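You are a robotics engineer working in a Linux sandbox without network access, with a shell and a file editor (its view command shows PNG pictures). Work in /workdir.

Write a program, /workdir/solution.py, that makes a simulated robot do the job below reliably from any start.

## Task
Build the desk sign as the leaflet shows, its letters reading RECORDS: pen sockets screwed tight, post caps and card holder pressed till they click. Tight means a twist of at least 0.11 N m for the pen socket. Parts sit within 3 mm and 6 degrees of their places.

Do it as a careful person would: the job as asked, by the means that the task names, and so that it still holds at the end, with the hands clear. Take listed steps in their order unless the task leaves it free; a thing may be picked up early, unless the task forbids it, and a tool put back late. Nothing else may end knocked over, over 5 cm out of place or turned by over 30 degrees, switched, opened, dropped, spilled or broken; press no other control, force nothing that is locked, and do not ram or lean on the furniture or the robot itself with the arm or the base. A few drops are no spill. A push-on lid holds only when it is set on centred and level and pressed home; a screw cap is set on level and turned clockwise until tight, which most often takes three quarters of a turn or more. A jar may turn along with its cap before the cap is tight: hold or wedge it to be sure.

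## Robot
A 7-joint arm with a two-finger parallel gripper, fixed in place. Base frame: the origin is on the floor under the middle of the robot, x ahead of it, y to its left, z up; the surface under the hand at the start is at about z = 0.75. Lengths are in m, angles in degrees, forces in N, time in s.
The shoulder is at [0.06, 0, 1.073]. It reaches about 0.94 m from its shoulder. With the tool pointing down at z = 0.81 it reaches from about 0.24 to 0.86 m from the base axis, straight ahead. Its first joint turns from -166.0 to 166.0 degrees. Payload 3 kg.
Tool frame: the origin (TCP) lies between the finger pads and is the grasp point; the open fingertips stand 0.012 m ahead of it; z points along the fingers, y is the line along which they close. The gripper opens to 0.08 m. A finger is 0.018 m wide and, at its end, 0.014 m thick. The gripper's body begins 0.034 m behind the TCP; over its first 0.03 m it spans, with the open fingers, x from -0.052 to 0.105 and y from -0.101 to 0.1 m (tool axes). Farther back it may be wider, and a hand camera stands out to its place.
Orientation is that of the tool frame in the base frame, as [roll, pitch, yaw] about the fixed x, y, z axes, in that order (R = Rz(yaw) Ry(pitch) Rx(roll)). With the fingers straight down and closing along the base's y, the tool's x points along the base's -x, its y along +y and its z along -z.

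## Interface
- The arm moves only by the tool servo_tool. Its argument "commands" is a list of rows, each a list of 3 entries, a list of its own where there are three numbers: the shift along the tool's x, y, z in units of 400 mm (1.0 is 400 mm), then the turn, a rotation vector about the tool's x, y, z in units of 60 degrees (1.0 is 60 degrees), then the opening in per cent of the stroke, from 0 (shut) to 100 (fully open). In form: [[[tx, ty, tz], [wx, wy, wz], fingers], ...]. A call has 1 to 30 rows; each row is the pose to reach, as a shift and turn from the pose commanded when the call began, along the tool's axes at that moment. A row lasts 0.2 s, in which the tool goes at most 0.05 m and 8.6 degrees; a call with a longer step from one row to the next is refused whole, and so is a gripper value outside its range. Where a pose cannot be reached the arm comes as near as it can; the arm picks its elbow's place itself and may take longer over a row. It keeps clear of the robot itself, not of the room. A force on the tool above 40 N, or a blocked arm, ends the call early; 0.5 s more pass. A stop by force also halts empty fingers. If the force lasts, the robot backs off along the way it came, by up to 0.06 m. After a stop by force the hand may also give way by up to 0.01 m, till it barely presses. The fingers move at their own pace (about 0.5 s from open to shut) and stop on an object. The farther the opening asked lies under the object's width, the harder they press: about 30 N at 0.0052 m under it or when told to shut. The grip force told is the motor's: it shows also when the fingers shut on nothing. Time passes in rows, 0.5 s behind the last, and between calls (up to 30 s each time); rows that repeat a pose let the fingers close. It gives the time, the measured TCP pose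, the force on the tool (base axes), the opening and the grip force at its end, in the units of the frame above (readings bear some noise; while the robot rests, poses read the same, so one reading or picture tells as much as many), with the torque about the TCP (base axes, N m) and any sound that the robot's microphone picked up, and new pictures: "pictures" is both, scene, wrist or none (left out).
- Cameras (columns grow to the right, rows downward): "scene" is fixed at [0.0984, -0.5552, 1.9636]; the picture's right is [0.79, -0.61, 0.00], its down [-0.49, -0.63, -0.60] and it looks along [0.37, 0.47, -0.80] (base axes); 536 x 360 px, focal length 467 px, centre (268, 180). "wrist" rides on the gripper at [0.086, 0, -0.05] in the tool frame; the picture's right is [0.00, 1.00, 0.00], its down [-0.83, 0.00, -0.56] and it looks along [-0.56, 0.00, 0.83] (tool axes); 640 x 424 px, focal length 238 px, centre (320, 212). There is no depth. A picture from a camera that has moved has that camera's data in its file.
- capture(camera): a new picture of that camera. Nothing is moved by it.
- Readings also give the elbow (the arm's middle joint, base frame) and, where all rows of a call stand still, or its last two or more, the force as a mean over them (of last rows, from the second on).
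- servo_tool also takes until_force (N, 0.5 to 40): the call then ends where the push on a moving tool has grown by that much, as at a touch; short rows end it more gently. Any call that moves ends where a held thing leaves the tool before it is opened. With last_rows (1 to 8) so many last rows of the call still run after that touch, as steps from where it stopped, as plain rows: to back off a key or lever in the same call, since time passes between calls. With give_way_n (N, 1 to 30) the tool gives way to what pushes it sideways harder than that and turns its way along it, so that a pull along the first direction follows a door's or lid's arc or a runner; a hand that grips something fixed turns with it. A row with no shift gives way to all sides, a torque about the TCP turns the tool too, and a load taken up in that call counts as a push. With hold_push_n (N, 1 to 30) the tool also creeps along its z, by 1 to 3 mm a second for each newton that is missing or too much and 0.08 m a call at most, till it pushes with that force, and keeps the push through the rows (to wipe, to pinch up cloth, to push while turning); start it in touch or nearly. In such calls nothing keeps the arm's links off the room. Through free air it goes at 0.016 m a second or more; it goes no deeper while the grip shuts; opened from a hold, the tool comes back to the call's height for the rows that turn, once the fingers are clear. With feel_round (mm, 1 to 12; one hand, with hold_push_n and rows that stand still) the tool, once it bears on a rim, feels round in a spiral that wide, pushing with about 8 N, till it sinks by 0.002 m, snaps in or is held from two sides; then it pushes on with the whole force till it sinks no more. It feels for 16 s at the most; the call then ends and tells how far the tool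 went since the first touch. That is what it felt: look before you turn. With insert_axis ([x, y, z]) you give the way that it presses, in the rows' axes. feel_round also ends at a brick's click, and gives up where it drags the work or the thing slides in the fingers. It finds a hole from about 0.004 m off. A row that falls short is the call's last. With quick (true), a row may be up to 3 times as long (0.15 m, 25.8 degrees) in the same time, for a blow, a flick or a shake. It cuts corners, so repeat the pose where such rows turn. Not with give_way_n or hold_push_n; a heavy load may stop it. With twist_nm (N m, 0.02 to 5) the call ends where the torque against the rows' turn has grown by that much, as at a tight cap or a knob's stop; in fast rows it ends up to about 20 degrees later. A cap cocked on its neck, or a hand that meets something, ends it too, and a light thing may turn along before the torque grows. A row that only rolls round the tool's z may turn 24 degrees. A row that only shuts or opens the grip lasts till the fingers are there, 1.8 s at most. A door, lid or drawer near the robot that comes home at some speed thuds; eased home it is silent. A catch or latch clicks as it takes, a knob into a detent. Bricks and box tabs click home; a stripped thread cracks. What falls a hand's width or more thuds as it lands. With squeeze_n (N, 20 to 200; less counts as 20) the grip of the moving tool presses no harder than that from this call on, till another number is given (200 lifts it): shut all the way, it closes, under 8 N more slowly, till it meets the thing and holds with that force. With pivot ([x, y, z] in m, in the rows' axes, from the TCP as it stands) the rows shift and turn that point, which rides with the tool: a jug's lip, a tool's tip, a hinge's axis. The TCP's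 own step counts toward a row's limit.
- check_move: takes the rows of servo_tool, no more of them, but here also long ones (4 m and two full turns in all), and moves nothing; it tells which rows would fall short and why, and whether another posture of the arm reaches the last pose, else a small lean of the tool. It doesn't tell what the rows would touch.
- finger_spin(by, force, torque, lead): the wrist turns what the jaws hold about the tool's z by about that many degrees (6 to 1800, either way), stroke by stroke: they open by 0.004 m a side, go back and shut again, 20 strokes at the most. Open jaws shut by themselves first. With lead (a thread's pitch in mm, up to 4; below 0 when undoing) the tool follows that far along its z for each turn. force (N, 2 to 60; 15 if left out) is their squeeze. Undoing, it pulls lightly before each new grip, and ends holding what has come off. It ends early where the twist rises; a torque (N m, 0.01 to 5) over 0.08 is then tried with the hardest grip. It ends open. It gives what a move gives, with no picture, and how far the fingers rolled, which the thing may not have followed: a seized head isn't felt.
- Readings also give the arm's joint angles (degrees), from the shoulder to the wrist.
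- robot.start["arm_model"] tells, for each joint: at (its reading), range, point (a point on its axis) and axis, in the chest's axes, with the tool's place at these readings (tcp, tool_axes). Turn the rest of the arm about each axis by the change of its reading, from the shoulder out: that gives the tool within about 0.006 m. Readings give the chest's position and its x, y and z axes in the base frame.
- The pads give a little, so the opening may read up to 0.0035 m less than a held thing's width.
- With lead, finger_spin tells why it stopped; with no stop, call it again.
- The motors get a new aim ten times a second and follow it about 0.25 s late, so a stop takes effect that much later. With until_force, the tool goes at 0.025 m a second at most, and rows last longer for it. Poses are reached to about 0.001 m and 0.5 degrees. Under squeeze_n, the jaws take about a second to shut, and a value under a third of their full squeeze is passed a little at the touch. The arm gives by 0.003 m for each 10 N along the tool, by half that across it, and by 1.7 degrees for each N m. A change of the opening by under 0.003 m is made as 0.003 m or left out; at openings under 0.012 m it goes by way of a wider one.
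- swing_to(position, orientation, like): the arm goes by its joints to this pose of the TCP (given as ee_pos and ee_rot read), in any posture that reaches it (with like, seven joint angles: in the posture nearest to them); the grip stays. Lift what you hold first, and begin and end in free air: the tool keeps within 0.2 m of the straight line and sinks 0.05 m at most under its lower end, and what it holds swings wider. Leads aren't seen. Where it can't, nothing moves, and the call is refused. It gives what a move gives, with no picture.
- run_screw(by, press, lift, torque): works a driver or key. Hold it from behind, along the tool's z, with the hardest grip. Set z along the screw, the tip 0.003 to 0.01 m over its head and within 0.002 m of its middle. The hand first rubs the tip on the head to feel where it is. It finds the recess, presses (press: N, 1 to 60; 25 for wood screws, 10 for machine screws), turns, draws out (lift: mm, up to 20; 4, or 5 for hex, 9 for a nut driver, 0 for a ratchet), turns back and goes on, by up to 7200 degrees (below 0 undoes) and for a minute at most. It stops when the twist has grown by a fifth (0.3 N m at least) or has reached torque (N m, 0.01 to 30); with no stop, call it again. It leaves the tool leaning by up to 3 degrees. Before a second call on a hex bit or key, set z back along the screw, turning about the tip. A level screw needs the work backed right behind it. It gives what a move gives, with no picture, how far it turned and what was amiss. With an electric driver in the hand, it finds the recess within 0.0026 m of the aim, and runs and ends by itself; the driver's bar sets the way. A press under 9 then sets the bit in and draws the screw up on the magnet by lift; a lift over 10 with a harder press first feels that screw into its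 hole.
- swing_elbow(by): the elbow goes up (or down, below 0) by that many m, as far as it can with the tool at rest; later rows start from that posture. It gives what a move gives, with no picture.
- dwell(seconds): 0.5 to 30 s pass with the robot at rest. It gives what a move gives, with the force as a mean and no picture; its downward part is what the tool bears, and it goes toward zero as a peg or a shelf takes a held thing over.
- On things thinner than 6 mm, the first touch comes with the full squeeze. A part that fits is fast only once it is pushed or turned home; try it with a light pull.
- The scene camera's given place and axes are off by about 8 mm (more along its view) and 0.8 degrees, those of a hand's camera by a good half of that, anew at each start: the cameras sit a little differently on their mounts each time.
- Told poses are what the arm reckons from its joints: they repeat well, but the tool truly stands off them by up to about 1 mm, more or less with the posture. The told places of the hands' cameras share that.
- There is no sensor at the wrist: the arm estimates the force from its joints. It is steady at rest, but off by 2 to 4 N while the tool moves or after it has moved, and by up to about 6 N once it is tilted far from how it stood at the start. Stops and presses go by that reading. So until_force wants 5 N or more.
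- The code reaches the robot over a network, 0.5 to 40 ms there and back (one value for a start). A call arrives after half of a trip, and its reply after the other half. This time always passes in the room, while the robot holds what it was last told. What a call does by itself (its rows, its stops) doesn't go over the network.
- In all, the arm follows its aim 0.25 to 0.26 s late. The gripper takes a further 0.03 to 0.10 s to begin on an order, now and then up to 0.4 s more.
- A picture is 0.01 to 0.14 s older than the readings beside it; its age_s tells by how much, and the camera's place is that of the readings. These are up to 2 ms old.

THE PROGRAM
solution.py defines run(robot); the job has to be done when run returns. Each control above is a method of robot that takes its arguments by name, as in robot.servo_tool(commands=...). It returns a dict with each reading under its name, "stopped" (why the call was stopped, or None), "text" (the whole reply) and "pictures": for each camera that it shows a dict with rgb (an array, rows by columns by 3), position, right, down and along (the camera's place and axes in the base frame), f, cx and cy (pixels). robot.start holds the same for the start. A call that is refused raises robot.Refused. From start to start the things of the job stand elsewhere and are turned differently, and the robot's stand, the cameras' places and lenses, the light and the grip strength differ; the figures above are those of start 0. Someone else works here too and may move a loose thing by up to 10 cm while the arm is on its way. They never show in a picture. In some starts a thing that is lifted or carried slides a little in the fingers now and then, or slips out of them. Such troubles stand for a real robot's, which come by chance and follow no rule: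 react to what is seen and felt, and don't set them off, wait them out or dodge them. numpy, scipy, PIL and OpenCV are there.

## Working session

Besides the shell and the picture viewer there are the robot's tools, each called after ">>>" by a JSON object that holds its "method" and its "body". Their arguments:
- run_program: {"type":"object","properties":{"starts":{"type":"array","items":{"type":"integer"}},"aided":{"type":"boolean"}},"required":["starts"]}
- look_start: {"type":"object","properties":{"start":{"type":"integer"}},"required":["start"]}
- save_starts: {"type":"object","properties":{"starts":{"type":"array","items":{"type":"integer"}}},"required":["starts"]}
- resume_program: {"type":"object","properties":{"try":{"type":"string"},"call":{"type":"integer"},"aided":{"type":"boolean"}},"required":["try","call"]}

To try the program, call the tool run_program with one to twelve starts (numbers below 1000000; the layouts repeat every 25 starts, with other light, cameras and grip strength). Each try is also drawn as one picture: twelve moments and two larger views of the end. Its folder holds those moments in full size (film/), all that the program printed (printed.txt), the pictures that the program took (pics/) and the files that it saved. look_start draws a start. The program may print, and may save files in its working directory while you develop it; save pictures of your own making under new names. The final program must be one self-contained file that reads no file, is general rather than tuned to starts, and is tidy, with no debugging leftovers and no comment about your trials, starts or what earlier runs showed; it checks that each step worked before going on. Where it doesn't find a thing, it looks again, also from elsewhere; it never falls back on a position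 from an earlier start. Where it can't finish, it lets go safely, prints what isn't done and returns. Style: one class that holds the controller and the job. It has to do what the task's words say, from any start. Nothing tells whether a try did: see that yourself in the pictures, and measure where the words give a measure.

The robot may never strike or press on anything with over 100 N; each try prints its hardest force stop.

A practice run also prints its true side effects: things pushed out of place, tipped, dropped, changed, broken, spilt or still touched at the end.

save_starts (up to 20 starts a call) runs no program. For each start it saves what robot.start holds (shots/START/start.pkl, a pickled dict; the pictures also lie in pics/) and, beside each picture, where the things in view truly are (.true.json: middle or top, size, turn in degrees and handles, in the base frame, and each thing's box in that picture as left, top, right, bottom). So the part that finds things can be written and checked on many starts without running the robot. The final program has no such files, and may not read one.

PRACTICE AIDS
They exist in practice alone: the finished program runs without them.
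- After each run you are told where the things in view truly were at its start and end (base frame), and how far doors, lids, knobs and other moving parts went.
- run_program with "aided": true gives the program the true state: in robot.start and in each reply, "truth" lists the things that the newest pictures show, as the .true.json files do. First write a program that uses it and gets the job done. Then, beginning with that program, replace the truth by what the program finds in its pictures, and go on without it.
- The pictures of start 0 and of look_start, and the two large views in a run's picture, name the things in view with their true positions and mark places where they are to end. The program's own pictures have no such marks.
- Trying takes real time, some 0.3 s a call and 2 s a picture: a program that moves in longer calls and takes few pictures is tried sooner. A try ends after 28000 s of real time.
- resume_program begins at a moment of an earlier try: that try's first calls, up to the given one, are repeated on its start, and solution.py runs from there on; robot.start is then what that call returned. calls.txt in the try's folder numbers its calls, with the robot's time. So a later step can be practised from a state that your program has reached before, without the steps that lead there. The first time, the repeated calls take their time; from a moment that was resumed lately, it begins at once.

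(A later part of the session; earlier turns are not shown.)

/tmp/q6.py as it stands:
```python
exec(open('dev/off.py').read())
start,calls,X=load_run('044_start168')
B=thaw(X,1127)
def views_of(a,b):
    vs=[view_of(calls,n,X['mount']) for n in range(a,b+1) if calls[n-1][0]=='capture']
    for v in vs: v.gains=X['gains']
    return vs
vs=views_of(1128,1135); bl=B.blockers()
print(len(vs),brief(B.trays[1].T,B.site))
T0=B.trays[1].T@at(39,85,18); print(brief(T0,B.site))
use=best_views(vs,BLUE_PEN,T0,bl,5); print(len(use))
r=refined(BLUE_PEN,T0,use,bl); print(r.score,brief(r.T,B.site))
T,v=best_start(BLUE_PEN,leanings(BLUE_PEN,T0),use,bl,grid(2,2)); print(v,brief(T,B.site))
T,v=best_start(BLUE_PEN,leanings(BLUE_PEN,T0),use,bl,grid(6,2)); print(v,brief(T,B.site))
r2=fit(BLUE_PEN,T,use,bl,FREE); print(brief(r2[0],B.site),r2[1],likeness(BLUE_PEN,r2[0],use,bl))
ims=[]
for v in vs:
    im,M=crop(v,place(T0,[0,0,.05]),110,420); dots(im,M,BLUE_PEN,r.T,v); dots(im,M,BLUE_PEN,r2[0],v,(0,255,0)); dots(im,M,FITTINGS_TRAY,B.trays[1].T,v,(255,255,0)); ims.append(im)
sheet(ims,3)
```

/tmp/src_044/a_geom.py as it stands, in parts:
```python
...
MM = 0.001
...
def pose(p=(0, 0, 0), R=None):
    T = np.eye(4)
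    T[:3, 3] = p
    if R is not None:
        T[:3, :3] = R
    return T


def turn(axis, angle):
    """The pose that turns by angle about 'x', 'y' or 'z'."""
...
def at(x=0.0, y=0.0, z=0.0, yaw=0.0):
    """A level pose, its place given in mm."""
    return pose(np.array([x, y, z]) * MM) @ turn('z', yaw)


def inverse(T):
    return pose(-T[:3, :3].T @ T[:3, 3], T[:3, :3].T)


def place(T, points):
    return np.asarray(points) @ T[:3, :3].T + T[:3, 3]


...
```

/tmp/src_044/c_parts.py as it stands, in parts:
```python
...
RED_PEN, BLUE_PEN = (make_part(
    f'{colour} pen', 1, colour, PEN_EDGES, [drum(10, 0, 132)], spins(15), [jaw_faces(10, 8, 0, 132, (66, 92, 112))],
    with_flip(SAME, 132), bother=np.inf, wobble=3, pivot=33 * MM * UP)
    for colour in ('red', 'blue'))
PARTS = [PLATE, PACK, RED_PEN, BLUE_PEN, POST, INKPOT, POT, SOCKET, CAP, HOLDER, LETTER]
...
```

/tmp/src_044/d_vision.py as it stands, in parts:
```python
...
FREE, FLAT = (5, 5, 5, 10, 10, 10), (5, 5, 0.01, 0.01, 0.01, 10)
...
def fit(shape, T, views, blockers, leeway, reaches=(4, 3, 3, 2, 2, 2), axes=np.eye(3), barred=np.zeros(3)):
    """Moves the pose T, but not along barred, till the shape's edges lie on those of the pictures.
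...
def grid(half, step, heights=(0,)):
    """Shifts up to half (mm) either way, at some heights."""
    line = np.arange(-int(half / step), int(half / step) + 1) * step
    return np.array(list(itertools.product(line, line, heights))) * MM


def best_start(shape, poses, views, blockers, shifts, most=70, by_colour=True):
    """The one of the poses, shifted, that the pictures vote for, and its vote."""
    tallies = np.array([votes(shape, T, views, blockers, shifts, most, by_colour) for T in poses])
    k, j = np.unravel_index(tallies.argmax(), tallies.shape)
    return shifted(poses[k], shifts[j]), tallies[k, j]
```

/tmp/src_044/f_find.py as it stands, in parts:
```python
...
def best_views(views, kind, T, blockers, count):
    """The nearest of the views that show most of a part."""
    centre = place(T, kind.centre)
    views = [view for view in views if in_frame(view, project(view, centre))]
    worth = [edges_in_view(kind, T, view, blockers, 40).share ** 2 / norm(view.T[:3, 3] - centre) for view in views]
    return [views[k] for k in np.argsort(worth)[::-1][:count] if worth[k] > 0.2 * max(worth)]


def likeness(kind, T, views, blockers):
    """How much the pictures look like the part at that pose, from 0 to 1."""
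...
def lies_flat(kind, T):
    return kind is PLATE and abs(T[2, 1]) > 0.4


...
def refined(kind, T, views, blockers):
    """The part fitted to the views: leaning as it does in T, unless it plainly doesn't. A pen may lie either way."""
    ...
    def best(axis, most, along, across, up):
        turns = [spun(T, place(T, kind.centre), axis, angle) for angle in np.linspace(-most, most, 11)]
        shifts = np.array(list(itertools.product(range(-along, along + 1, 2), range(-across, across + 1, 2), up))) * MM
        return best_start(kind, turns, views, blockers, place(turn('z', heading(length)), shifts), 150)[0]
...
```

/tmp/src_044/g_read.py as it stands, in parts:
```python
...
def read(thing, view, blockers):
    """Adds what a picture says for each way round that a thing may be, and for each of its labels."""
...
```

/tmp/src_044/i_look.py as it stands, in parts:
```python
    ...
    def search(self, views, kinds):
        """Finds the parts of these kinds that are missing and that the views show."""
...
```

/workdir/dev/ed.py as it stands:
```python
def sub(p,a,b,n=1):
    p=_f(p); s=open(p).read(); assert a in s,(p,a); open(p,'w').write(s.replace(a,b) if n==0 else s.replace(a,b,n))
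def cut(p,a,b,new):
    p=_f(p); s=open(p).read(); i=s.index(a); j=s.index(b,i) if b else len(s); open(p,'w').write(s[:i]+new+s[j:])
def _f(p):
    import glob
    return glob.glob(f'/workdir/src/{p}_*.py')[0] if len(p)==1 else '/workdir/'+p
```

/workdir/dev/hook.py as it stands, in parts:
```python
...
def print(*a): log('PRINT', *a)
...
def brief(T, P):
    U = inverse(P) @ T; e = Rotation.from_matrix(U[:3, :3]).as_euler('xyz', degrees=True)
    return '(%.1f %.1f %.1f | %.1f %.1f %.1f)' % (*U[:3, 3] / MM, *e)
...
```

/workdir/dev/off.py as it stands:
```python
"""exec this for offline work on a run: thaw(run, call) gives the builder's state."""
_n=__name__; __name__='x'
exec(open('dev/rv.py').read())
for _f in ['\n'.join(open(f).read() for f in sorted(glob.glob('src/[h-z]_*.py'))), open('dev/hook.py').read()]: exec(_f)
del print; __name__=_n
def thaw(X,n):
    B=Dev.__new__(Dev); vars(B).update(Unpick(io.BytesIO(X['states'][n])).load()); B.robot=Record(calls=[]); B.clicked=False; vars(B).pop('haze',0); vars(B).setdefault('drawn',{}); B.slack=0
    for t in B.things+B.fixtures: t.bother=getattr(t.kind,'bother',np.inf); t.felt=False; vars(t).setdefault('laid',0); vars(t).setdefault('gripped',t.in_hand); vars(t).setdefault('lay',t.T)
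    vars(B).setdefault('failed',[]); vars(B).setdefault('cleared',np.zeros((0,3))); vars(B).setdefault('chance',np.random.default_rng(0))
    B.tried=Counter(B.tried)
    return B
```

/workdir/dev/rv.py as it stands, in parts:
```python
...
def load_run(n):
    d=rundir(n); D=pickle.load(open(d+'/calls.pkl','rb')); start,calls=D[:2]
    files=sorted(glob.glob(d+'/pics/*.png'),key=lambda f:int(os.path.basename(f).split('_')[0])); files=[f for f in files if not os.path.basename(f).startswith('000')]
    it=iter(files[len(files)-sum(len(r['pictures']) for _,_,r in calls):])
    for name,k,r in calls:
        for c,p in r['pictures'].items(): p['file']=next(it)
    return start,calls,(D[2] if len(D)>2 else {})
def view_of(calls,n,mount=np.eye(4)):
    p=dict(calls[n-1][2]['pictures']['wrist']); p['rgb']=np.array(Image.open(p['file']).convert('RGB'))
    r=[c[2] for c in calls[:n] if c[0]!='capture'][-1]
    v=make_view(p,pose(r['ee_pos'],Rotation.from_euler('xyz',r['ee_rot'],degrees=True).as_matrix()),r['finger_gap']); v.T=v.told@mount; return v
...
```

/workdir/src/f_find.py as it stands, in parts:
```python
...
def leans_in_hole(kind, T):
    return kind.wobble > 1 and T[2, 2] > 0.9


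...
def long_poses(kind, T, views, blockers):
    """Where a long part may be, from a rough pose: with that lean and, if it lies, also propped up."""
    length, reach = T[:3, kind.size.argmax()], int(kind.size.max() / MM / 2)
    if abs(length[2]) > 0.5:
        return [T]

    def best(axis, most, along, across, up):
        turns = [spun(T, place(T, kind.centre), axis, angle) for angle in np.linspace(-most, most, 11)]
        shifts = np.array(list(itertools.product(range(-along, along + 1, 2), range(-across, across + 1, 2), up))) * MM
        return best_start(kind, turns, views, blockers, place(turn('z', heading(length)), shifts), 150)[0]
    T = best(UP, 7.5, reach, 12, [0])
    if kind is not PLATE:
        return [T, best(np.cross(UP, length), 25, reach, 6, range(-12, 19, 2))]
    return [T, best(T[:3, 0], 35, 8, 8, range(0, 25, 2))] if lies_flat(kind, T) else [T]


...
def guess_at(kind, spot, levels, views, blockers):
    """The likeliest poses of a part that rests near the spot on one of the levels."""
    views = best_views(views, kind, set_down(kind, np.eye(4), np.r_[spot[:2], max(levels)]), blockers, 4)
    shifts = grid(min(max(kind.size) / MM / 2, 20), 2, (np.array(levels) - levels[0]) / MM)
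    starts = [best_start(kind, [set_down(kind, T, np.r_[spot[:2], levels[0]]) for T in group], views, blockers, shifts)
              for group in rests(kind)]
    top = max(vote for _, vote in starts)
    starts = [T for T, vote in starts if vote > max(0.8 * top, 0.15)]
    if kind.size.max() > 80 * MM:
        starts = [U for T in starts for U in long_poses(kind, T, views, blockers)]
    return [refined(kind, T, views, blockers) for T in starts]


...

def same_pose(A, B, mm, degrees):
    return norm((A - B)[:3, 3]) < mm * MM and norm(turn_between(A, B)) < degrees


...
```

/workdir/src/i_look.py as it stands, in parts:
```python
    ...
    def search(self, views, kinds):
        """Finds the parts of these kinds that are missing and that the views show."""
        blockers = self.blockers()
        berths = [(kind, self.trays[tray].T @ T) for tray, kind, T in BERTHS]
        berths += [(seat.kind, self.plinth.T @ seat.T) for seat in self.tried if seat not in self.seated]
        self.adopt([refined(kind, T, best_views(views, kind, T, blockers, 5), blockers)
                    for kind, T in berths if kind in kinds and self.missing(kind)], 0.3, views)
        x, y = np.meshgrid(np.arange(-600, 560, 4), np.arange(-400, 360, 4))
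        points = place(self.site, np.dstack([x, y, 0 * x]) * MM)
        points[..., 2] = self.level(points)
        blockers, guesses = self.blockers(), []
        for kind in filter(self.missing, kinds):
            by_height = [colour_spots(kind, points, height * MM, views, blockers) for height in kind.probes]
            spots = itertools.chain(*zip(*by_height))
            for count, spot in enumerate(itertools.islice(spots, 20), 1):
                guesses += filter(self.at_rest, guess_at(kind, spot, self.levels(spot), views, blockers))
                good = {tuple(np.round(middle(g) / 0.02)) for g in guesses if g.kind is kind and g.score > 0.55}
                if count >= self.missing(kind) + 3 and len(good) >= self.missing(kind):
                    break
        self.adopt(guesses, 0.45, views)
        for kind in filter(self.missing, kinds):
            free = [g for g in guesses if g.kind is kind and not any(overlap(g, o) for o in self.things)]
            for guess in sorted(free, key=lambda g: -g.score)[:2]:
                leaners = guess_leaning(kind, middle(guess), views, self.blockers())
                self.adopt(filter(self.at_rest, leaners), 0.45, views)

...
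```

View /workdir/v/a.png

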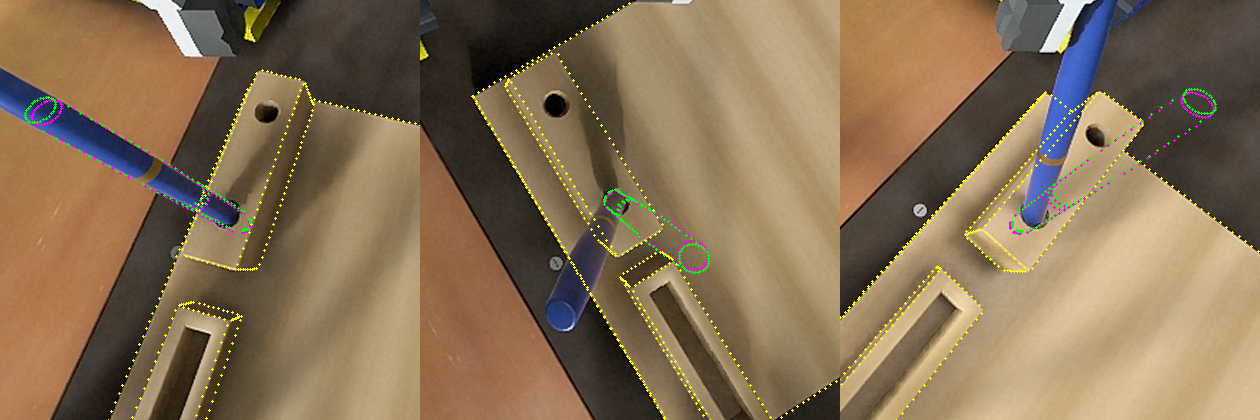

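```bash
cd /workdir && cat >> /tmp/q6.py <<'E'
import time; t=time.time()
mouth_=place(T0,[0,0,.032])
poses=[pose(mouth_)@turn('x',a)@turn('y',b)@at(z=-d) for a,b,_ in grid(36,3)/MM if np.hypot(a,b)<37 for d in (8,16,24,32)]
T,v=best_start(BLUE_PEN,poses,use,bl,grid(2,2)); print(len(poses),v,brief(T,B.site),time.time()-t)
r2=fit(BLUE_PEN,T,use,bl,FREE); print(brief(r2[0],B.site),r2[1],likeness(BLUE_PEN,r2[0],use,bl), np.degrees(np.arccos(r2[0][2,2])), place(inverse(r2[0]),mouth_)/MM)
E
OMP_NUM_THREADS=1 python /tmp/q6.py | tail -2; for r in 168 170 175; do echo == $r; awk '/STEP.*name plate/{f=1} /STEP.* post cap/{f=0} f' runs/044_start$r/log.txt | grep "FOUND\|PRINT\|STANDUP\|TAKE\|SLIDE\|LAY" | cut -c1-150 | head -34; done
```

```text
1924 0.883570799130312 (365.0 -73.0 35.5 | 9.8 23.7 94.0) 2.5285532474517822
(364.5 -73.4 37.0 | 10.4 23.5 93.9) 0.7208791714486052 0.7170089505437737 25.54290458776315 [-0.72326404  1.38947287 13.77228749]
== 168
  TAKE #227 name plate   (-325.0 115.7 8.0 | 0.0 0.0 -0.1) tool (-304.0 115.6 42.0 | -180.0 0.0 -0.1) open 11 cost 0.3 home cpu 54
  LAY #237 name plate 39 66 (-167.5 86.4 134.3 | 0.3 0.0 -0.4)
PRINT DROP name plate
  FOUND #249 name plate 0.57 (-124.5 90.9 2.2 | 91.6 -6.0 179.6)
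  STANDUP #260 (-118.9 74.4 2.2 | 91.6 -6.0 174.5) [-1.8 -1.8]
PRINT there is no room to take the name plate
  FOUND #301 name plate 0.67 (-115.0 108.5 -14.7 | 55.0 0.0 173.9)
PRINT the name plate is not where it was
  FOUND #318 name plate 0.55 (-127.0 94.4 16.2 | 97.0 0.0 177.6)
  STANDUP #326 (-132.9 96.6 16.2 | 97.0 -0.0 176.2) [-2.2 -2.5]
  TAKE #326 letter None (-231.4 -269.4 -0.0 | 0.0 0.0 -153.8) tool (-231.4 -269.4 22.0 | -180.0 -15.0 -63.8) open 32 cost 3.6 aside cpu 86
PRINT the name plate is not where it was
  FOUND #356 name plate 0.55 (-120.9 95.3 2.5 | 90.0 0.0 177.0)
PRINT the name plate is not where it was
  FOUND #373 name plate 0.60 (-120.4 95.4 7.7 | 92.2 -3.0 176.6)
  STANDUP #373 (-122.8 95.8 7.7 | 92.2 -3.0 177.4) [-0.9 -1.2]
  SLIDE #373 tray (-324.6 15.6 -0.0 | 0.0 0.0 0.3) by [  -0. -170.    0.] tool (-324.6 15.6 26.0 | -180.0 0.0 -135.0) cost 19.9
  STANDUP #384 (-122.9 95.8 2.5 | 90.0 -0.0 177.4) [-0.9 -1.2]
  TAKE #384 post cap None (-209.6 -47.3 14.0 | -0.0 -0.0 152.6) tool (-209.6 -47.4 33.0 | 180.0 0.0 -117.4) open 31 cost 5.3 aside cpu 98
  STANDUP #401 (-122.9 95.8 2.5 | 90.0 -0.0 177.4) [-0.9 -1.2]
  SLIDE #401 name plate (-120.5 95.4 2.5 | 90.0 0.0 176.6) by [-125.  -63.   -0.] tool (-182.6 129.1 17.0 | -180.0 -0.0 -90.0) cost 13.0
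PRINT the name plate is not where it was
  FOUND #420 name plate 0.90 (-235.1 47.3 2.5 | 90.0 0.0 -156.8)
  STANDUP #420 (-236.2 46.2 2.6 | 90.0 -0.0 -156.1) [ 1.4 -1.2]
  TAKE #420 name plate None (-235.1 47.3 2.5 | 90.0 0.0 -156.8) tool (-246.9 74.9 13.2 | -180.0 0.0 -156.8) open 66 cost 4.8 aside cpu 103
  STANDUP #438 (-194.4 -0.9 2.0 | 54.0 -0.0 90.9) [ 2.5 -2.5]
== 170
  TAKE #223 name plate   (-327.8 116.4 8.0 | 0.0 0.0 -1.1) tool (-306.8 116.0 42.0 | -180.0 0.0 -1.1) open 11 cost 0.3 home cpu 49
  LAY #233 name plate 21 66 (-288.6 109.9 135.8 | -0.0 0.0 -1.5)
PRINT DROP name plate
  FOUND #245 name plate 0.69 (-287.1 45.9 23.7 | 104.0 0.0 177.2)
PRINT the name plate is not where it was
  FOUND #265 name plate 0.63 (-292.8 43.5 16.5 | 90.0 0.0 176.3)
  STANDUP #272 (-276.0 114.8 16.5 | -90.0 -0.0 -178.2) [-1.7 -2.1]
  TAKE #272 post cap None (-224.8 16.5 14.0 | 0.0 0.0 154.1) tool (-224.8 16.5 33.0 | 180.0 -0.0 -25.9) open 31 cost 5.3 aside cpu 57
PRINT the fingers met something at the post cap
  STANDUP #281 (-276.0 114.8 16.5 | 90.0 0.0 1.8) [-1.7 -2.1]
  TAKE #281 name plate None (-276.7 115.7 16.5 | 90.0 -0.0 1.0) tool (-276.1 85.7 27.2 | 180.0 -0.0 1.0) open 66 cost 4.8 aside cpu 57
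PRINT the fingers met something at the name plate
  FOUND #298 name plate 0.59 (-300.3 36.4 16.5 | 90.0 0.0 170.6)
  FOUND #298 post cap 0.65 (-225.5 11.8 14.0 | 0.0 0.0 162.5)
  STANDUP #301 (-289.4 94.7 16.5 | -90.0 0.0 171.5) [-1.1 -1.6]
  TAKE #301 post cap None (-225.5 11.8 14.0 | 0.0 0.0 162.5) tool (-225.5 11.8 33.0 | 180.0 0.0 72.5) open 31 cost 7.4 aside cpu 60
  STANDUP #321 (-289.4 94.7 16.5 | 90.0 -0.0 -8.5) [-1.1 -1.6]
  TAKE #321 name plate None (-290.4 95.8 16.5 | 90.0 -0.0 -9.2) tool (-295.1 66.2 27.2 | 180.0 -0.0 -9.2) open 66 cost 5.4 aside cpu 61
  STANDUP #337 (-196.3 -0.8 2.1 | 56.0 -0.0 90.1) [-1.2 -2.9]
PRINT the name plate slipped out
  FOUND #366 name plate 0.87 (243.9 108.6 2.5 | 90.0 -0.0 -108.7)
  STANDUP #366 (242.2 115.9 2.5 | 90.0 -0.0 -107.4) [ 1.7 -1.2]
  TAKE #366 name plate None (243.9 108.6 2.5 | 90.0 -0.0 -108.7) tool (215.5 118.2 13.2 | 180.0 0.0 71.3) open 66 cost 6.4 aside cpu 67
  STANDUP #382 (-199.5 2.0 2.1 | 58.0 -0.0 90.3) [ 2.7 -2.5]
== 175
  TAKE #233 name plate   (-324.8 114.7 8.0 | 0.0 0.0 -0.1) tool (-303.8 114.7 42.0 | -180.0 0.0 -0.1) open 11 cost 0.3 home cpu 51
  LAY #243 name plate 44 66 (-135.5 80.3 134.6 | 0.0 0.0 -0.5)
PRINT DROP name plate
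  FOUND #255 name plate 0.70 (-138.7 92.6 16.5 | 90.0 -0.0 177.2)
  STANDUP #255 (-140.4 93.6 16.5 | 90.0 -0.0 177.9) [-0.4 -1.1]
  TAKE #255 post cap None (-216.7 30.0 14.0 | 0.0 0.0 165.2) tool (-216.7 30.0 33.0 | 180.0 -0.0 -14.8) open 31 cost 5.3 aside cpu 54
  STANDUP #273 (-140.4 93.6 2.5 | 90.0 -0.0 177.9) [-0.4 -1.1]
  TAKE #273 letter None (-208.3 -218.5 -0.0 | -0.0 -0.0 171.2) tool (-208.3 -218.5 22.0 | -180.0 -15.0 -8.8) open 22 cost 3.2 aside cpu 58
  STANDUP #289 (-140.4 93.6 2.5 | 90.0 -0.0 177.9) [-0.4 -1.1]
  SLIDE #289 tray (-324.5 15.0 -0.0 | 0.0 -0.0 0.0) by [  -0. -120.    0.] tool (-324.5 15.0 26.0 | -180.0 0.0 -15.0) cost 19.4
  STANDUP #299 (-140.4 93.6 2.5 | 90.0 -0.0 177.9) [-0.4 -1.1]
  SLIDE #299 name plate (-138.7 92.6 2.5 | 90.0 -0.0 177.2) by [-120.    6.    0.] tool (-137.2 129.3 18.4 | 180.0 10.0 -90.0) cost 13.2
  STANDUP #309 (-254.4 88.0 2.5 | 90.0 -0.0 -174.4) [-0.1 -2. ]
  TAKE #309 name plate None (-252.8 88.3 2.5 | 90.0 -0.0 -175.1) tool (-255.3 118.2 13.2 | -180.0 0.0 4.9) open 66 cost 4.8 aside cpu 64
  STANDUP #324 (-197.1 -0.9 2.1 | 56.0 0.0 90.4) [ 1.5 -3.2]
```

```bash
cd /workdir && python - <<'E'
exec(open('dev/ed.py').read())
sub('f','''    return [T, best(T[:3, 0], 35, 8, 8, range(0, 25, 2))] if lies_flat(kind, T) else [T]
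''','''    return [T, best(T[:3, 0], 35, 8, *((8, range(0, 25, 2)) if lies_flat(kind, T) else (20, range(-14, 5, 2))))]
''')
sub('f',"return kind.wobble > 1 and T[2, 2] > 0.9\n","return kind.wobble > 1 and T[2, 2] > 0.96\n")
sub('f','''def same_pose(''','''def guess_askew(kind, T, views, blockers):
    """The likeliest pose of a long part that has fallen back into its berth T and leans on the rim."""
    views = best_views(views, kind, T, blockers, 4)
    poses = [T @ turn('x', a) @ turn('y', b) for a, b, _ in grid(36, 3) / MM
             if np.hypot(a, b) < 37 and (kind.size[0] < 40 * MM or abs(b) < 7)]
    T = best_start(kind, poses, views, blockers, grid(8, 2, range(0, 25, 4)), 50)[0]
    return refined(kind, fit(kind, T, views, blockers, FREE)[0], views, blockers)


def same_pose(''')
sub('i','''            by_height = [''','''            if kind.size.max() > 80 * MM:
                guesses += [guess_askew(kind, T, views, blockers) for other, T in berths if other is kind]
            by_height = [''')
E
cat > /tmp/q7.py <<'E'
exec(open('dev/off.py').read())
import time
def test(run,a,b):
    start,calls,X=load_run(run)
    B=thaw(X,a)
    vs=[view_of(calls,n,X['mount']) for n in range(a+1,b+1) if calls[n-1][0]=='capture']
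    for v in vs: v.gains=X['gains']
    k=len(B.things); t=time.process_time(); B.search(vs,PARTS)
    print(run,a,len(vs),[(t.kind.name,round(t.score,2),brief(t.T,B.site)) for t in B.things[k:]],'%.0f s'%(time.process_time()-t))
    return B,vs
for a in sys.argv[1:]:
    r,a,b=a.split(':'); B,vs=test(r,int(a),int(b))
E
export OMP_NUM_THREADS=1; python /tmp/q7.py 044_start168:1127:1135 044_start168:1176:1184 044_start176:290:299 044_start176:337:345 & python /tmp/q7.py 044_start176:397:404 044_start168:240:249 044_start170:236:245 044_start175:246:255; wait; grep -n "^STEP" runs/044_start168/log.txt | sed -n 5,12p;  grep -n "^STEP" runs/044_start170/log.txt | sed -n 5,12p;  grep -n "^STEP" runs/044_start175/log.txt | sed -n 5,12p
```

```text
044_start176 397 3 [('name plate', np.float64(0.75), '(-326.7 119.2 7.8 | -34.0 0.3 0.5)')] 5 s
044_start168 240 3 [('name plate', np.float64(0.58), '(-124.4 90.9 2.1 | 91.5 -6.0 179.6)')] 3 s
044_start170 236 3 [] 6 s
044_start175 246 3 [('name plate', np.float64(0.69), '(-138.7 92.6 16.5 | 90.0 -0.0 177.2)')] 4 s
044_start168 1127 3 [('blue pen', np.float64(0.69), '(364.2 -73.5 36.8 | -24.3 8.2 -3.7)')] 8 s
044_start168 1176 3 [('blue pen', np.float64(0.69), '(364.1 -73.1 36.6 | -24.1 8.2 -3.7)')] 9 s
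044_start176 290 3 [('name plate', np.float64(0.74), '(-325.1 117.2 3.5 | 28.0 0.0 179.8)')] 5 s
044_start176 337 2 [('name plate', np.float64(0.8), '(-326.2 112.6 5.7 | -32.8 0.6 -0.1)')] 4 s
48:STEP #130 1 pen socket  
55:STEP #142 1 pen socket  
65:STEP #162 1 pen socket  
83:STEP #186 2 post  
100:STEP #207 3 post  
115:STEP #227 4 name plate  
124:STEP #240 4 name plate  
136:STEP #262 4 name plate  
48:STEP #125 1 pen socket  
58:STEP #143 1 pen socket  
68:STEP #161 1 pen socket  
84:STEP #183 2 post  
101:STEP #203 3 post  
116:STEP #223 4 name plate  
125:STEP #236 4 name plate  
137:STEP #258 4 name plate  
47:STEP #129 1 pen socket  
58:STEP #152 1 pen socket  
68:STEP #169 1 pen socket  
86:STEP #194 2 post  
101:STEP #213 3 post  
116:STEP #233 4 name plate  
125:STEP #246 4 name plate  
141:STEP #273 4 name plate  
```

```bash
cd /workdir && cat dev/build.py; for r in 165 169 172; do echo == $r; grep -B7 -A3 "no clear way" runs/044_start$r/log.txt | cut -c1-200; done; echo; for r in 173 175; do echo == $r; grep -B6 -A3 "40 N\|force limit\|above" runs/044_start$r/log.txt | cut -c1-200; done
```

```text
"""build.py [hook files...] [state=RUN:CALL]"""
import sys,glob,pickle,base64
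s=''.join(open(f).read() for f in sorted(glob.glob('src/*.py')))
for h in sys.argv[1:]:
    if h.startswith('state='):
        run,n=h[6:].split(':'); d=glob.glob(f'runs/{run}*')[0]; X=pickle.load(open(d+'/calls.pkl','rb'))[2]
        s+='\nOFFSET = %d\n'%(int(n)+0)
        s+='\nSTATE = %r\n'%base64.b64encode(X['states'][int(n)]).decode()
    else: s+='\n'+open(h).read()
open('solution.py','w').write(s)
== 165
     #1047 servo_ until_for=9 z 31.5 F [-0.7, -0.5, 0.3] gap 8.6  
   hold #1048 0.75 [-0.2 -0.2 -0.4 | 0.0 -0.9 0.5]
     #1049 servo_ until_for=9 z 23.4 F [-0.6, -1.8, -1.1] gap 8.6  
     #1050 servo_ until_for=6 z 17.5 F [-1.8, -2.6, 1.7] gap 8.6 row 13: touch 
   refit #1053 red pen 0.68 (-353.3 -133.5 4.9 | -90.0 0.0 134.9) [0.2 -0.1 -0.0 | 0.0 -0.0 0.2] [0. 0.]
STEP #1053 18 red pen  
  TAKE #1053 red pen None (-353.3 -133.5 4.9 | -90.0 0.0 134.9) tool (-420.7 -200.6 16.5 | -180.0 15.0 -135.1) open 16 cost 19.4 home cpu 451
PRINT the arm has no clear way there
STEP #1056 18 red pen  
  TAKE #1056 red pen None (-353.3 -133.5 4.9 | -90.0 0.0 134.9) tool (-420.7 -200.6 16.5 | 180.0 -15.0 44.9) open 16 cost 19.5 home cpu 475
   refit #1059 red pen 0.64 (-353.8 -133.9 4.9 | -90.0 0.0 134.9) [-0.5 -0.4 0.0 | -0.0 0.0 0.1] [0. 0.]
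== 169
   inserted #440 [-0.4 -0.1 0.8 | 0.1 -0.0 0.0]
     #441 servo_ hold_push=30 z 40.1 F [-9.8, 1.7, 27.9] gap 49.9  {'heard': 'snap'}
STEP #444 8 inkpot  
  TAKE #453 inkpot None (96.9 -166.7 15.0 | 76.3 90.0 46.4) tool (114.7 -176.9 23.5 | 180.0 -45.0 150.1) open 29 cost 8.2 aside cpu 83
   refit #457 inkpot 0.52 (96.7 -166.1 15.0 | 89.8 90.0 59.6) [-0.3 0.5 -0.0 | 0.0 0.0 -0.4] 
     #459 servo_ until_for=9 z 23.8 F [-0.8, -1.4, 1.1] gap 36.7  
   refit #460 inkpot 0.60 (97.0 -165.7 15.0 | 104.4 90.0 73.6) [0.2 0.1 -0.0 | -0.0 0.0 -0.6] 
PRINT the arm has no clear way there
     #469 servo_ until_for=9 z 38.5 F [0.5, 1.6, 1.7] gap 24.2  
   hold #470 0.61 [-0.1 -0.0 -0.4 | -0.1 1.8 -0.0]
     #471 servo_ until_for=9 z 29.4 F [-0.1, 2.3, 1.6] gap 24.2  
== 172
   refit #894 letter 0.90 (-201.9 -196.5 13.0 | -81.4 90.0 -34.2) [-0.2 -0.1 0.0 | 0.0 -0.0 -0.1] [-0.  -0.6]
   refit #897 letter 0.86 (-201.5 -196.0 13.0 | -97.5 90.0 -50.4) [0.4 0.5 -0.0 | -0.0 0.0 -0.1] [1.5 0.9]
   refit #899 letter 1.00 (-201.4 -196.6 13.0 | -100.9 90.0 -53.7) [0.1 -0.5 0.0 | 0.0 0.0 0.1] [2.9 0.9]
  TAKE #899 letter S (-201.4 -196.6 13.0 | -100.9 90.0 -53.7) tool (-186.1 -180.0 21.5 | -180.0 -45.0 -132.8) open 22 cost 8.6 aside cpu 99
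   refit #902 letter 0.83 (-202.3 -196.2 13.0 | -55.6 90.0 -8.5) [-0.9 0.3 0.0 | 0.0 -0.0 -0.1] [2.9 0.9]
     #904 servo_ until_for=9 z 21.7 F [-0.2, -0.5, 2.4] gap 29.7  
   refit #905 letter 0.81 (-202.0 -196.5 13.0 | -58.3 90.0 -11.3) [0.4 -0.3 -0.0 | -0.0 0.0 -0.2] [2.9 0.9]
PRINT the arm has no clear way there
     #912 servo_ until_for=9 z 36.1 F [-1.2, 0.8, 1.5] gap 15.8  
   hold #913 0.83 [0.4 0.2 1.3 | 0.1 -0.8 -0.1]
     #914 servo_ until_for=9 z 28.1 F [-0.5, -0.2, 1.3] gap 15.8  

== 173
  FOUND #570 clip pot 0.89 (-396.2 -177.9 0.0 | 0.0 -0.0 134.7)
  SEEK #570 clip pot 1 -> 0
  TAKE #570 clip pot   (-396.2 -177.9 0.0 | 0.0 -0.0 134.7) tool (-397.3 -177.9 27.9 | -180.0 -15.0 -0.3) open 42 cost 1.2 home cpu 109
   refit #573 clip pot 0.93 (-395.9 -177.7 0.0 | 0.0 -0.0 134.7) [0.3 0.2 -0.0 | -0.0 0.0 -0.0] [3.5 0. ]
     #575 servo_ until_for=9 z 28.2 F [-0.8, 0.9, 1.0] gap 49.9  
   refit #576 clip pot 0.91 (-395.7 -177.7 0.0 | 0.0 -0.0 134.7) [0.2 0.0 -0.0 | -0.0 0.0 -0.0] [3.5 0. ]
     #577 servo_  z 28.5 F [-0.5, 0.5, -1.5] gap 35.4 row 1: the force on the tool passed its limit at 40 N (the readings are from after the stop) 
  OVER #578
     #581 servo_ until_for=9 z 67.0 F [0.2, -1.4, -0.6] gap 35.4  
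   hold #582 0.83 [0.0 0.0 0.0 | -0.4 -0.4 -0.1]
== 175
     #847 servo_ until_for=12 z 17.6 F [0.1, 1.8, 2.3] gap 80.0  
   follow #851 tray 0.70 [0.9 -6.1 -0.0 | 0.0 -0.0 -0.6]
  SLIDE #851 tray (-326.3 -103.6 -0.0 | 0.0 -0.0 0.6) by [  2. 119.   0.] tool (-324.8 -241.6 16.0 | -180.0 -15.0 -89.4) cost 7.6
     #855 servo_ until_for=9 z 15.7 F [-0.1, 0.8, 0.2] gap 80.0  
     #856 servo_ until_for=12 z 16.1 F [-0.2, 1.5, 1.8] gap 80.0 row 15: touch 
     #857 servo_ until_for=12 z 16.1 F [-1.1, 2.1, 3.1] gap 80.0  
     #858 servo_ until_for=12 z 16.7 F [0.7, 2.6, 0.9] gap 80.0 row 3: the force on the tool passed its limit at 40 N (the readings are from after the stop) 
     #859 servo_ until_for=12 z 16.1 F [-2.1, 2.2, 2.9] gap 80.0  
     #860 servo_ until_for=12 z 15.5 F [-1.5, 1.0, 3.7] gap 80.0  
   follow #864 tray 0.87 [-3.4 -4.9 -0.0 | -0.0 -0.0 -0.1]
```

```bash
cd /workdir && echo == 172; grep -n "STEP.*letter D" runs/044_start172/log.txt | head -3; awk '/STEP.*letter D/{f=1} /STEP.*letter S/{f=0} f' runs/044_start172/log.txt | grep -v "follow\|^     #" | cut -c1-170 | head -50; echo == 166; grep -B9 "no letter reads" runs/044_start166/log.txt | cut -c1-170 | grep -v follow
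```

```text
== 172
414:STEP #689 16 letter D
422:STEP #702 16 letter D
437:STEP #737 16 letter D
STEP #689 16 letter D
  TAKE #689 letter D (-390.2 -28.7 8.0 | 0.0 0.0 3.2) tool (-390.2 -28.7 45.0 | -180.0 0.0 3.2) open 22 cost 2.7 home cpu 85
   refit #692 letter 0.84 (-389.1 -28.4 8.0 | 0.0 0.0 1.7) [1.1 0.3 0.0 | -0.0 -0.0 -1.5] [5.8 4. ]
   refit #695 letter 0.72 (-388.9 -28.4 8.0 | 0.0 0.0 2.1) [0.2 -0.1 0.0 | -0.0 0.0 0.4] [6.4 4.4]
  LAY #699 letter 67 82 (-13.4 -56.3 108.3 | -0.1 0.4 -0.1)
  FORGET #700 letter (-13.4 -56.3 108.3 | -0.1 0.4 -0.1)
PRINT DROP letter
STEP #702 16 letter D
  FOUND #711 letter 0.69 (-38.0 -39.0 37.0 | 96.8 90.0 -81.8)
  SEEK #711 letter 1 -> 0
   refit #715 letter 0.90 (-38.2 -39.2 37.0 | 103.1 90.0 -75.7) [-0.2 -0.1 -0.0 | 0.0 -0.0 -0.1] [1.1 1. ]
   refit #718 letter 0.90 (-38.2 -39.2 37.0 | -103.1 -90.0 104.3) [0.0 0.0 0.0 | 0.0 0.0 0.0] [1.1 1. ]
   refit #722 letter 0.94 (-38.3 -39.8 37.0 | -105.4 -90.0 106.9) [-0.1 -0.7 0.0 | 0.0 -0.0 0.3] [1.1 1. ]
   refit #724 letter 0.97 (-37.9 -39.3 37.0 | -81.7 -90.0 82.7) [0.3 0.7 0.0 | -0.0 0.0 -0.5] [1.1 1. ]
   refit #727 letter 0.97 (-37.9 -39.3 37.0 | -81.7 -90.0 82.7) [0.0 0.0 0.0 | 0.0 0.0 0.0] [1.1 1. ]
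   refit #729 letter 0.96 (-37.9 -39.1 37.0 | -67.0 -90.0 68.0) [0.1 0.2 0.0 | -0.0 0.0 0.1] [1.1 1. ]
   refit #732 letter 0.89 (-38.2 -39.0 37.0 | -76.3 -90.0 77.7) [-0.3 -0.1 -0.0 | 0.0 -0.0 0.4] [2.  1.9]
   refit #735 letter 0.94 (-38.2 -39.7 37.0 | -73.6 -90.0 75.0) [-0.1 -0.6 0.0 | 0.0 0.0 0.0] [2.  1.9]
PRINT no letter reads D
STEP #737 16 letter D
   refit #739 letter 0.93 (-38.3 -40.0 37.0 | -69.6 -90.0 71.0) [-0.1 -0.3 0.0 | 0.0 0.0 -0.0] [2.  1.9]
   refit #741 letter 0.97 (-38.0 -39.2 37.0 | -52.7 -90.0 53.8) [0.3 0.8 0.0 | -0.0 0.0 -0.3] [2.  1.9]
   refit #744 letter 0.88 (-38.6 -39.2 37.0 | -63.9 -90.0 65.2) [-0.5 -0.0 -0.0 | 0.0 -0.0 0.1] [3.1 2.8]
   refit #748 letter 0.88 (-38.6 -39.2 37.0 | -63.9 -90.0 65.2) [0.0 0.0 0.0 | 0.0 0.0 0.0] [3.1 2.8]
   refit #750 letter 0.97 (-37.5 -39.2 37.0 | -56.3 -90.0 57.5) [1.1 0.1 0.0 | -0.0 0.0 -0.1] [3.1 2.8]
   refit #752 letter 0.97 (-37.5 -39.2 37.0 | -56.3 -90.0 57.5) [0.0 0.0 0.0 | 0.0 0.0 0.0] [3.1 2.8]
   refit #756 letter 0.92 (-38.3 -39.9 37.0 | -50.3 -90.0 51.6) [-0.8 -0.8 -0.0 | 0.0 -0.0 0.2] [3.1 2.8]
   refit #758 letter 0.89 (-38.3 -39.2 37.0 | -58.8 -90.0 60.3) [-0.1 0.7 -0.0 | -0.0 -0.0 0.1] [4.  3.7]
PRINT no letter reads D
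STEP #760 16 letter D
   refit #762 letter 0.89 (-38.7 -39.2 37.0 | -60.7 -90.0 62.0) [-0.4 0.1 -0.0 | 0.0 -0.0 -0.2] [5.  4.6]
   refit #765 letter 0.94 (-38.2 -39.8 37.0 | -52.1 -90.0 53.5) [0.5 -0.7 0.0 | 0.0 -0.0 0.2] [5.  4.6]
   refit #768 letter 0.94 (-38.2 -39.8 37.0 | -52.1 -90.0 53.5) [0.0 0.0 0.0 | 0.0 0.0 0.0] [5.  4.6]
   refit #770 letter 0.97 (-37.8 -39.4 37.0 | -36.6 -90.0 37.6) [0.4 0.5 0.0 | -0.0 0.0 -0.4] [5.  4.6]
   refit #773 letter 0.94 (-38.4 -39.7 37.0 | -29.9 -90.0 31.3) [-0.6 -0.4 -0.0 | 0.0 -0.0 0.4] [5.  4.6]
   refit #775 letter 0.98 (-38.0 -39.4 37.0 | -29.9 -90.0 31.0) [0.4 0.4 0.0 | -0.0 0.0 -0.3] [5.  4.6]
   refit #778 letter 0.88 (-38.3 -39.3 37.0 | -33.4 -90.0 34.7) [-0.4 0.0 -0.0 | 0.0 -0.0 0.2] [5.9 5.4]
   refit #782 letter 0.88 (-38.3 -39.3 37.0 | -33.4 -90.0 34.7) [0.0 0.0 0.0 | 0.0 0.0 0.0] [5.9 5.4]
PRINT no letter reads D
STEP #784 16 letter D
   refit #787 letter 0.96 (-37.9 -39.2 37.0 | -30.5 -90.0 31.6) [0.4 0.2 0.0 | -0.0 0.0 -0.3] [5.9 5.4]
   refit #789 letter 0.96 (-37.9 -39.2 37.0 | -30.5 -90.0 31.6) [0.0 0.0 0.0 | 0.0 0.0 0.0] [5.9 5.4]
   refit #793 letter 0.90 (-38.4 -39.4 37.0 | -25.6 -90.0 27.2) [-0.5 -0.4 0.0 | 0.0 0.0 0.5] [5.9 5.4]
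   refit #795 letter 0.90 (-38.7 -39.1 37.0 | -30.3 -90.0 31.7) [-0.3 0.4 -0.0 | 0.0 -0.0 -0.2] [6.7 6.2]
   refit #797 letter 0.91 (-38.5 -39.3 37.0 | -30.8 -90.0 32.1) [0.2 -0.2 -0.0 | 0.0 -0.0 -0.1] [7.6 7.1]
   refit #800 letter 0.90 (-38.1 -39.8 37.0 | -24.8 -90.0 26.3) [0.4 -0.6 0.0 | 0.0 -0.0 0.2] [7.6 7.1]
   refit #803 letter 0.90 (-38.1 -39.8 37.0 | -24.8 -90.0 26.3) [0.0 0.0 0.0 | 0.0 0.0 0.0] [7.6 7.1]
   refit #805 letter 0.97 (-38.0 -39.1 37.0 | -22.6 -90.0 23.6) [0.1 1.0 0.0 | -0.0 0.0 -0.5] [7.6 7.1]
PRINT no letter reads D
STEP #807 16 letter D
== 166
   inserted #781 [0.4 0.6 -0.3 | -0.1 0.0 -0.1]
   refit #784 letter 0.88 (0.5 -63.0 14.0 | 0.0 -0.0 -0.9) [-0.0 0.2 0.0 | -0.0 -0.0 -0.2] [17.4 14.5]
   misfit 0.07
STEP #784 15 letter R
   refit #787 letter 0.92 (-419.4 148.8 8.0 | 90.0 -0.0 -158.1) [-0.4 -0.7 -0.0 | -0.0 -0.0 -0.2] [ 0.  -0.8]
   refit #791 letter 1.00 (-420.1 149.6 8.0 | 90.0 -0.0 -158.4) [-0.6 0.8 -0.0 | -0.0 -0.0 -0.3] [ 0.  -0.8]
   refit #797 letter 0.83 (-419.6 150.4 8.0 | 90.0 -0.0 -158.2) [0.5 0.7 -0.0 | -0.0 -0.0 0.1] [ 0.5 -0.8]
  FORGET #797 letter (-419.6 150.4 8.0 | 90.0 -0.0 -158.2)
PRINT no letter reads R
--
  TAKE #821 letter None (-420.4 150.3 8.0 | 90.0 -0.0 -158.1) tool (-424.4 160.4 19.6 | -180.0 -15.0 111.9) open 32 cost 13.0 aside cpu 106
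   refit #823 letter 0.76 (-420.1 150.3 8.0 | 90.0 -0.0 -158.4) [0.3 0.0 0.0 | 0.0 0.0 -0.3] [ 1.7 -0.5]
     #825 servo_ until_for=9 z 19.5 F [0.8, 0.1, 4.9] gap 39.4  
   refit #826 letter 0.70 (-419.8 150.5 8.0 | 90.0 -0.0 -158.3) [0.4 0.2 0.0 | 0.0 0.0 0.1] [ 2.6 -0.5]
     #833 servo_ until_for=9 z 34.2 F [2.9, 1.0, 1.8] gap 25.0  
   hold #835 0.86 [-0.7 -0.1 0.7 | 0.2 -0.1 1.0]
     #836 servo_ until_for=9 z 25.4 F [0.1, 1.3, 1.2] gap 25.0  
     #837 servo_ until_for=6 z 20.0 F [1.2, 0.7, 3.4] gap 25.0 row 13: touch 
   refit #840 letter 0.91 (382.4 -165.8 8.0 | 90.0 -0.0 50.3) [-0.1 -0.2 0.0 | -0.0 -0.0 0.5] [ 4.6 -0.5]
PRINT no letter reads R
```

```bash
cd /workdir && ls && wc -l src/*.py && awk 'length>120 {print FILENAME": "FNR": "length}' src/*.py; ls runs | tail -30
```

```text
dev
pics
runs
shots
solution.py
src
start0
v
    94 src/a_geom.py
   155 src/b_shapes.py
   126 src/c_parts.py
   218 src/d_vision.py
   132 src/e_arm.py
   216 src/f_find.py
   151 src/g_read.py
   232 src/g_take.py
   248 src/h_motion.py
   246 src/i_look.py
   750 src/j_job.py
  2568 total
041_start147
041_start148
041_start149
041_start151
041_start152
042_start143
043_start153
043_start154
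043_start155
043_start156
043_start157
043_start158
043_start159
043_start160
043_start161
043_start162
043_start163
043_start164
044_start165
044_start166
044_start167
044_start168
044_start169
044_start170
044_start171
044_start172
044_start173
044_start174
044_start175
044_start176
```

```bash
cd /workdir && diff -ru /tmp/src_044 src | head -200
```

```text
diff -ru /tmp/src_044/f_find.py src/f_find.py
--- /tmp/src_044/f_find.py	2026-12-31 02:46:41.868465165 +0000
+++ src/f_find.py	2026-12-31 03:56:11.572366862 +0000
@@ -98,7 +98,7 @@
 
 
 def leans_in_hole(kind, T):
-    return kind.wobble > 1 and T[2, 2] > 0.9
+    return kind.wobble > 1 and T[2, 2] > 0.96
 
 
 def lies_flat(kind, T):
@@ -142,7 +142,7 @@
     T = best(UP, 7.5, reach, 12, [0])
     if kind is not PLATE:
         return [T, best(np.cross(UP, length), 25, reach, 6, range(-12, 19, 2))]
-    return [T, best(T[:3, 0], 35, 8, 8, range(0, 25, 2))] if lies_flat(kind, T) else [T]
+    return [T, best(T[:3, 0], 35, 8, *((8, range(0, 25, 2)) if lies_flat(kind, T) else (20, range(-14, 5, 2))))]
 
 
 def colour_spots(kind, ground, height, views, blockers):
@@ -188,6 +188,15 @@
     return [refined(kind, fit(kind, T, views, blockers, FREE, (6, 5, 4, 4))[0], views, blockers) for T, _ in starts[:4]]
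 
 
+def guess_askew(kind, T, views, blockers):
+    """The likeliest pose of a long part that has fallen back into its berth T and leans on the rim."""
+    views = best_views(views, kind, T, blockers, 4)
+    poses = [T @ turn('x', a) @ turn('y', b) for a, b, _ in grid(36, 3) / MM
+             if np.hypot(a, b) < 37 and (kind.size[0] < 40 * MM or abs(b) < 7)]
+    T = best_start(kind, poses, views, blockers, grid(8, 2, range(0, 25, 4)), 50)[0]
+    return refined(kind, fit(kind, T, views, blockers, FREE)[0], views, blockers)
+
+
 def same_pose(A, B, mm, degrees):
     return norm((A - B)[:3, 3]) < mm * MM and norm(turn_between(A, B)) < degrees
 
diff -ru /tmp/src_044/i_look.py src/i_look.py
--- /tmp/src_044/i_look.py	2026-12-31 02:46:41.868533315 +0000
+++ src/i_look.py	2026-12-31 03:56:11.572781102 +0000
@@ -106,6 +106,8 @@
         points[..., 2] = self.level(points)
         blockers, guesses = self.blockers(), []
         for kind in filter(self.missing, kinds):
+            if kind.size.max() > 80 * MM:
+                guesses += [guess_askew(kind, T, views, blockers) for other, T in berths if other is kind]
             by_height = [colour_spots(kind, points, height * MM, views, blockers) for height in kind.probes]
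             spots = itertools.chain(*zip(*by_height))
             for count, spot in enumerate(itertools.islice(spots, 20), 1):
```

```bash
cd /workdir && python dev/build.py dev/hook.py && (OMP_NUM_THREADS=1 timeout 500 python dev/smoke.py 0 5 > /tmp/s1.txt 2>&1 &  OMP_NUM_THREADS=1 timeout 500 python dev/smoke.py 12 24 > /tmp/s2.txt 2>&1; wait); tail -5 /tmp/s1.txt /tmp/s2.txt
```

```text
tail: option used in invalid context -- 5
```

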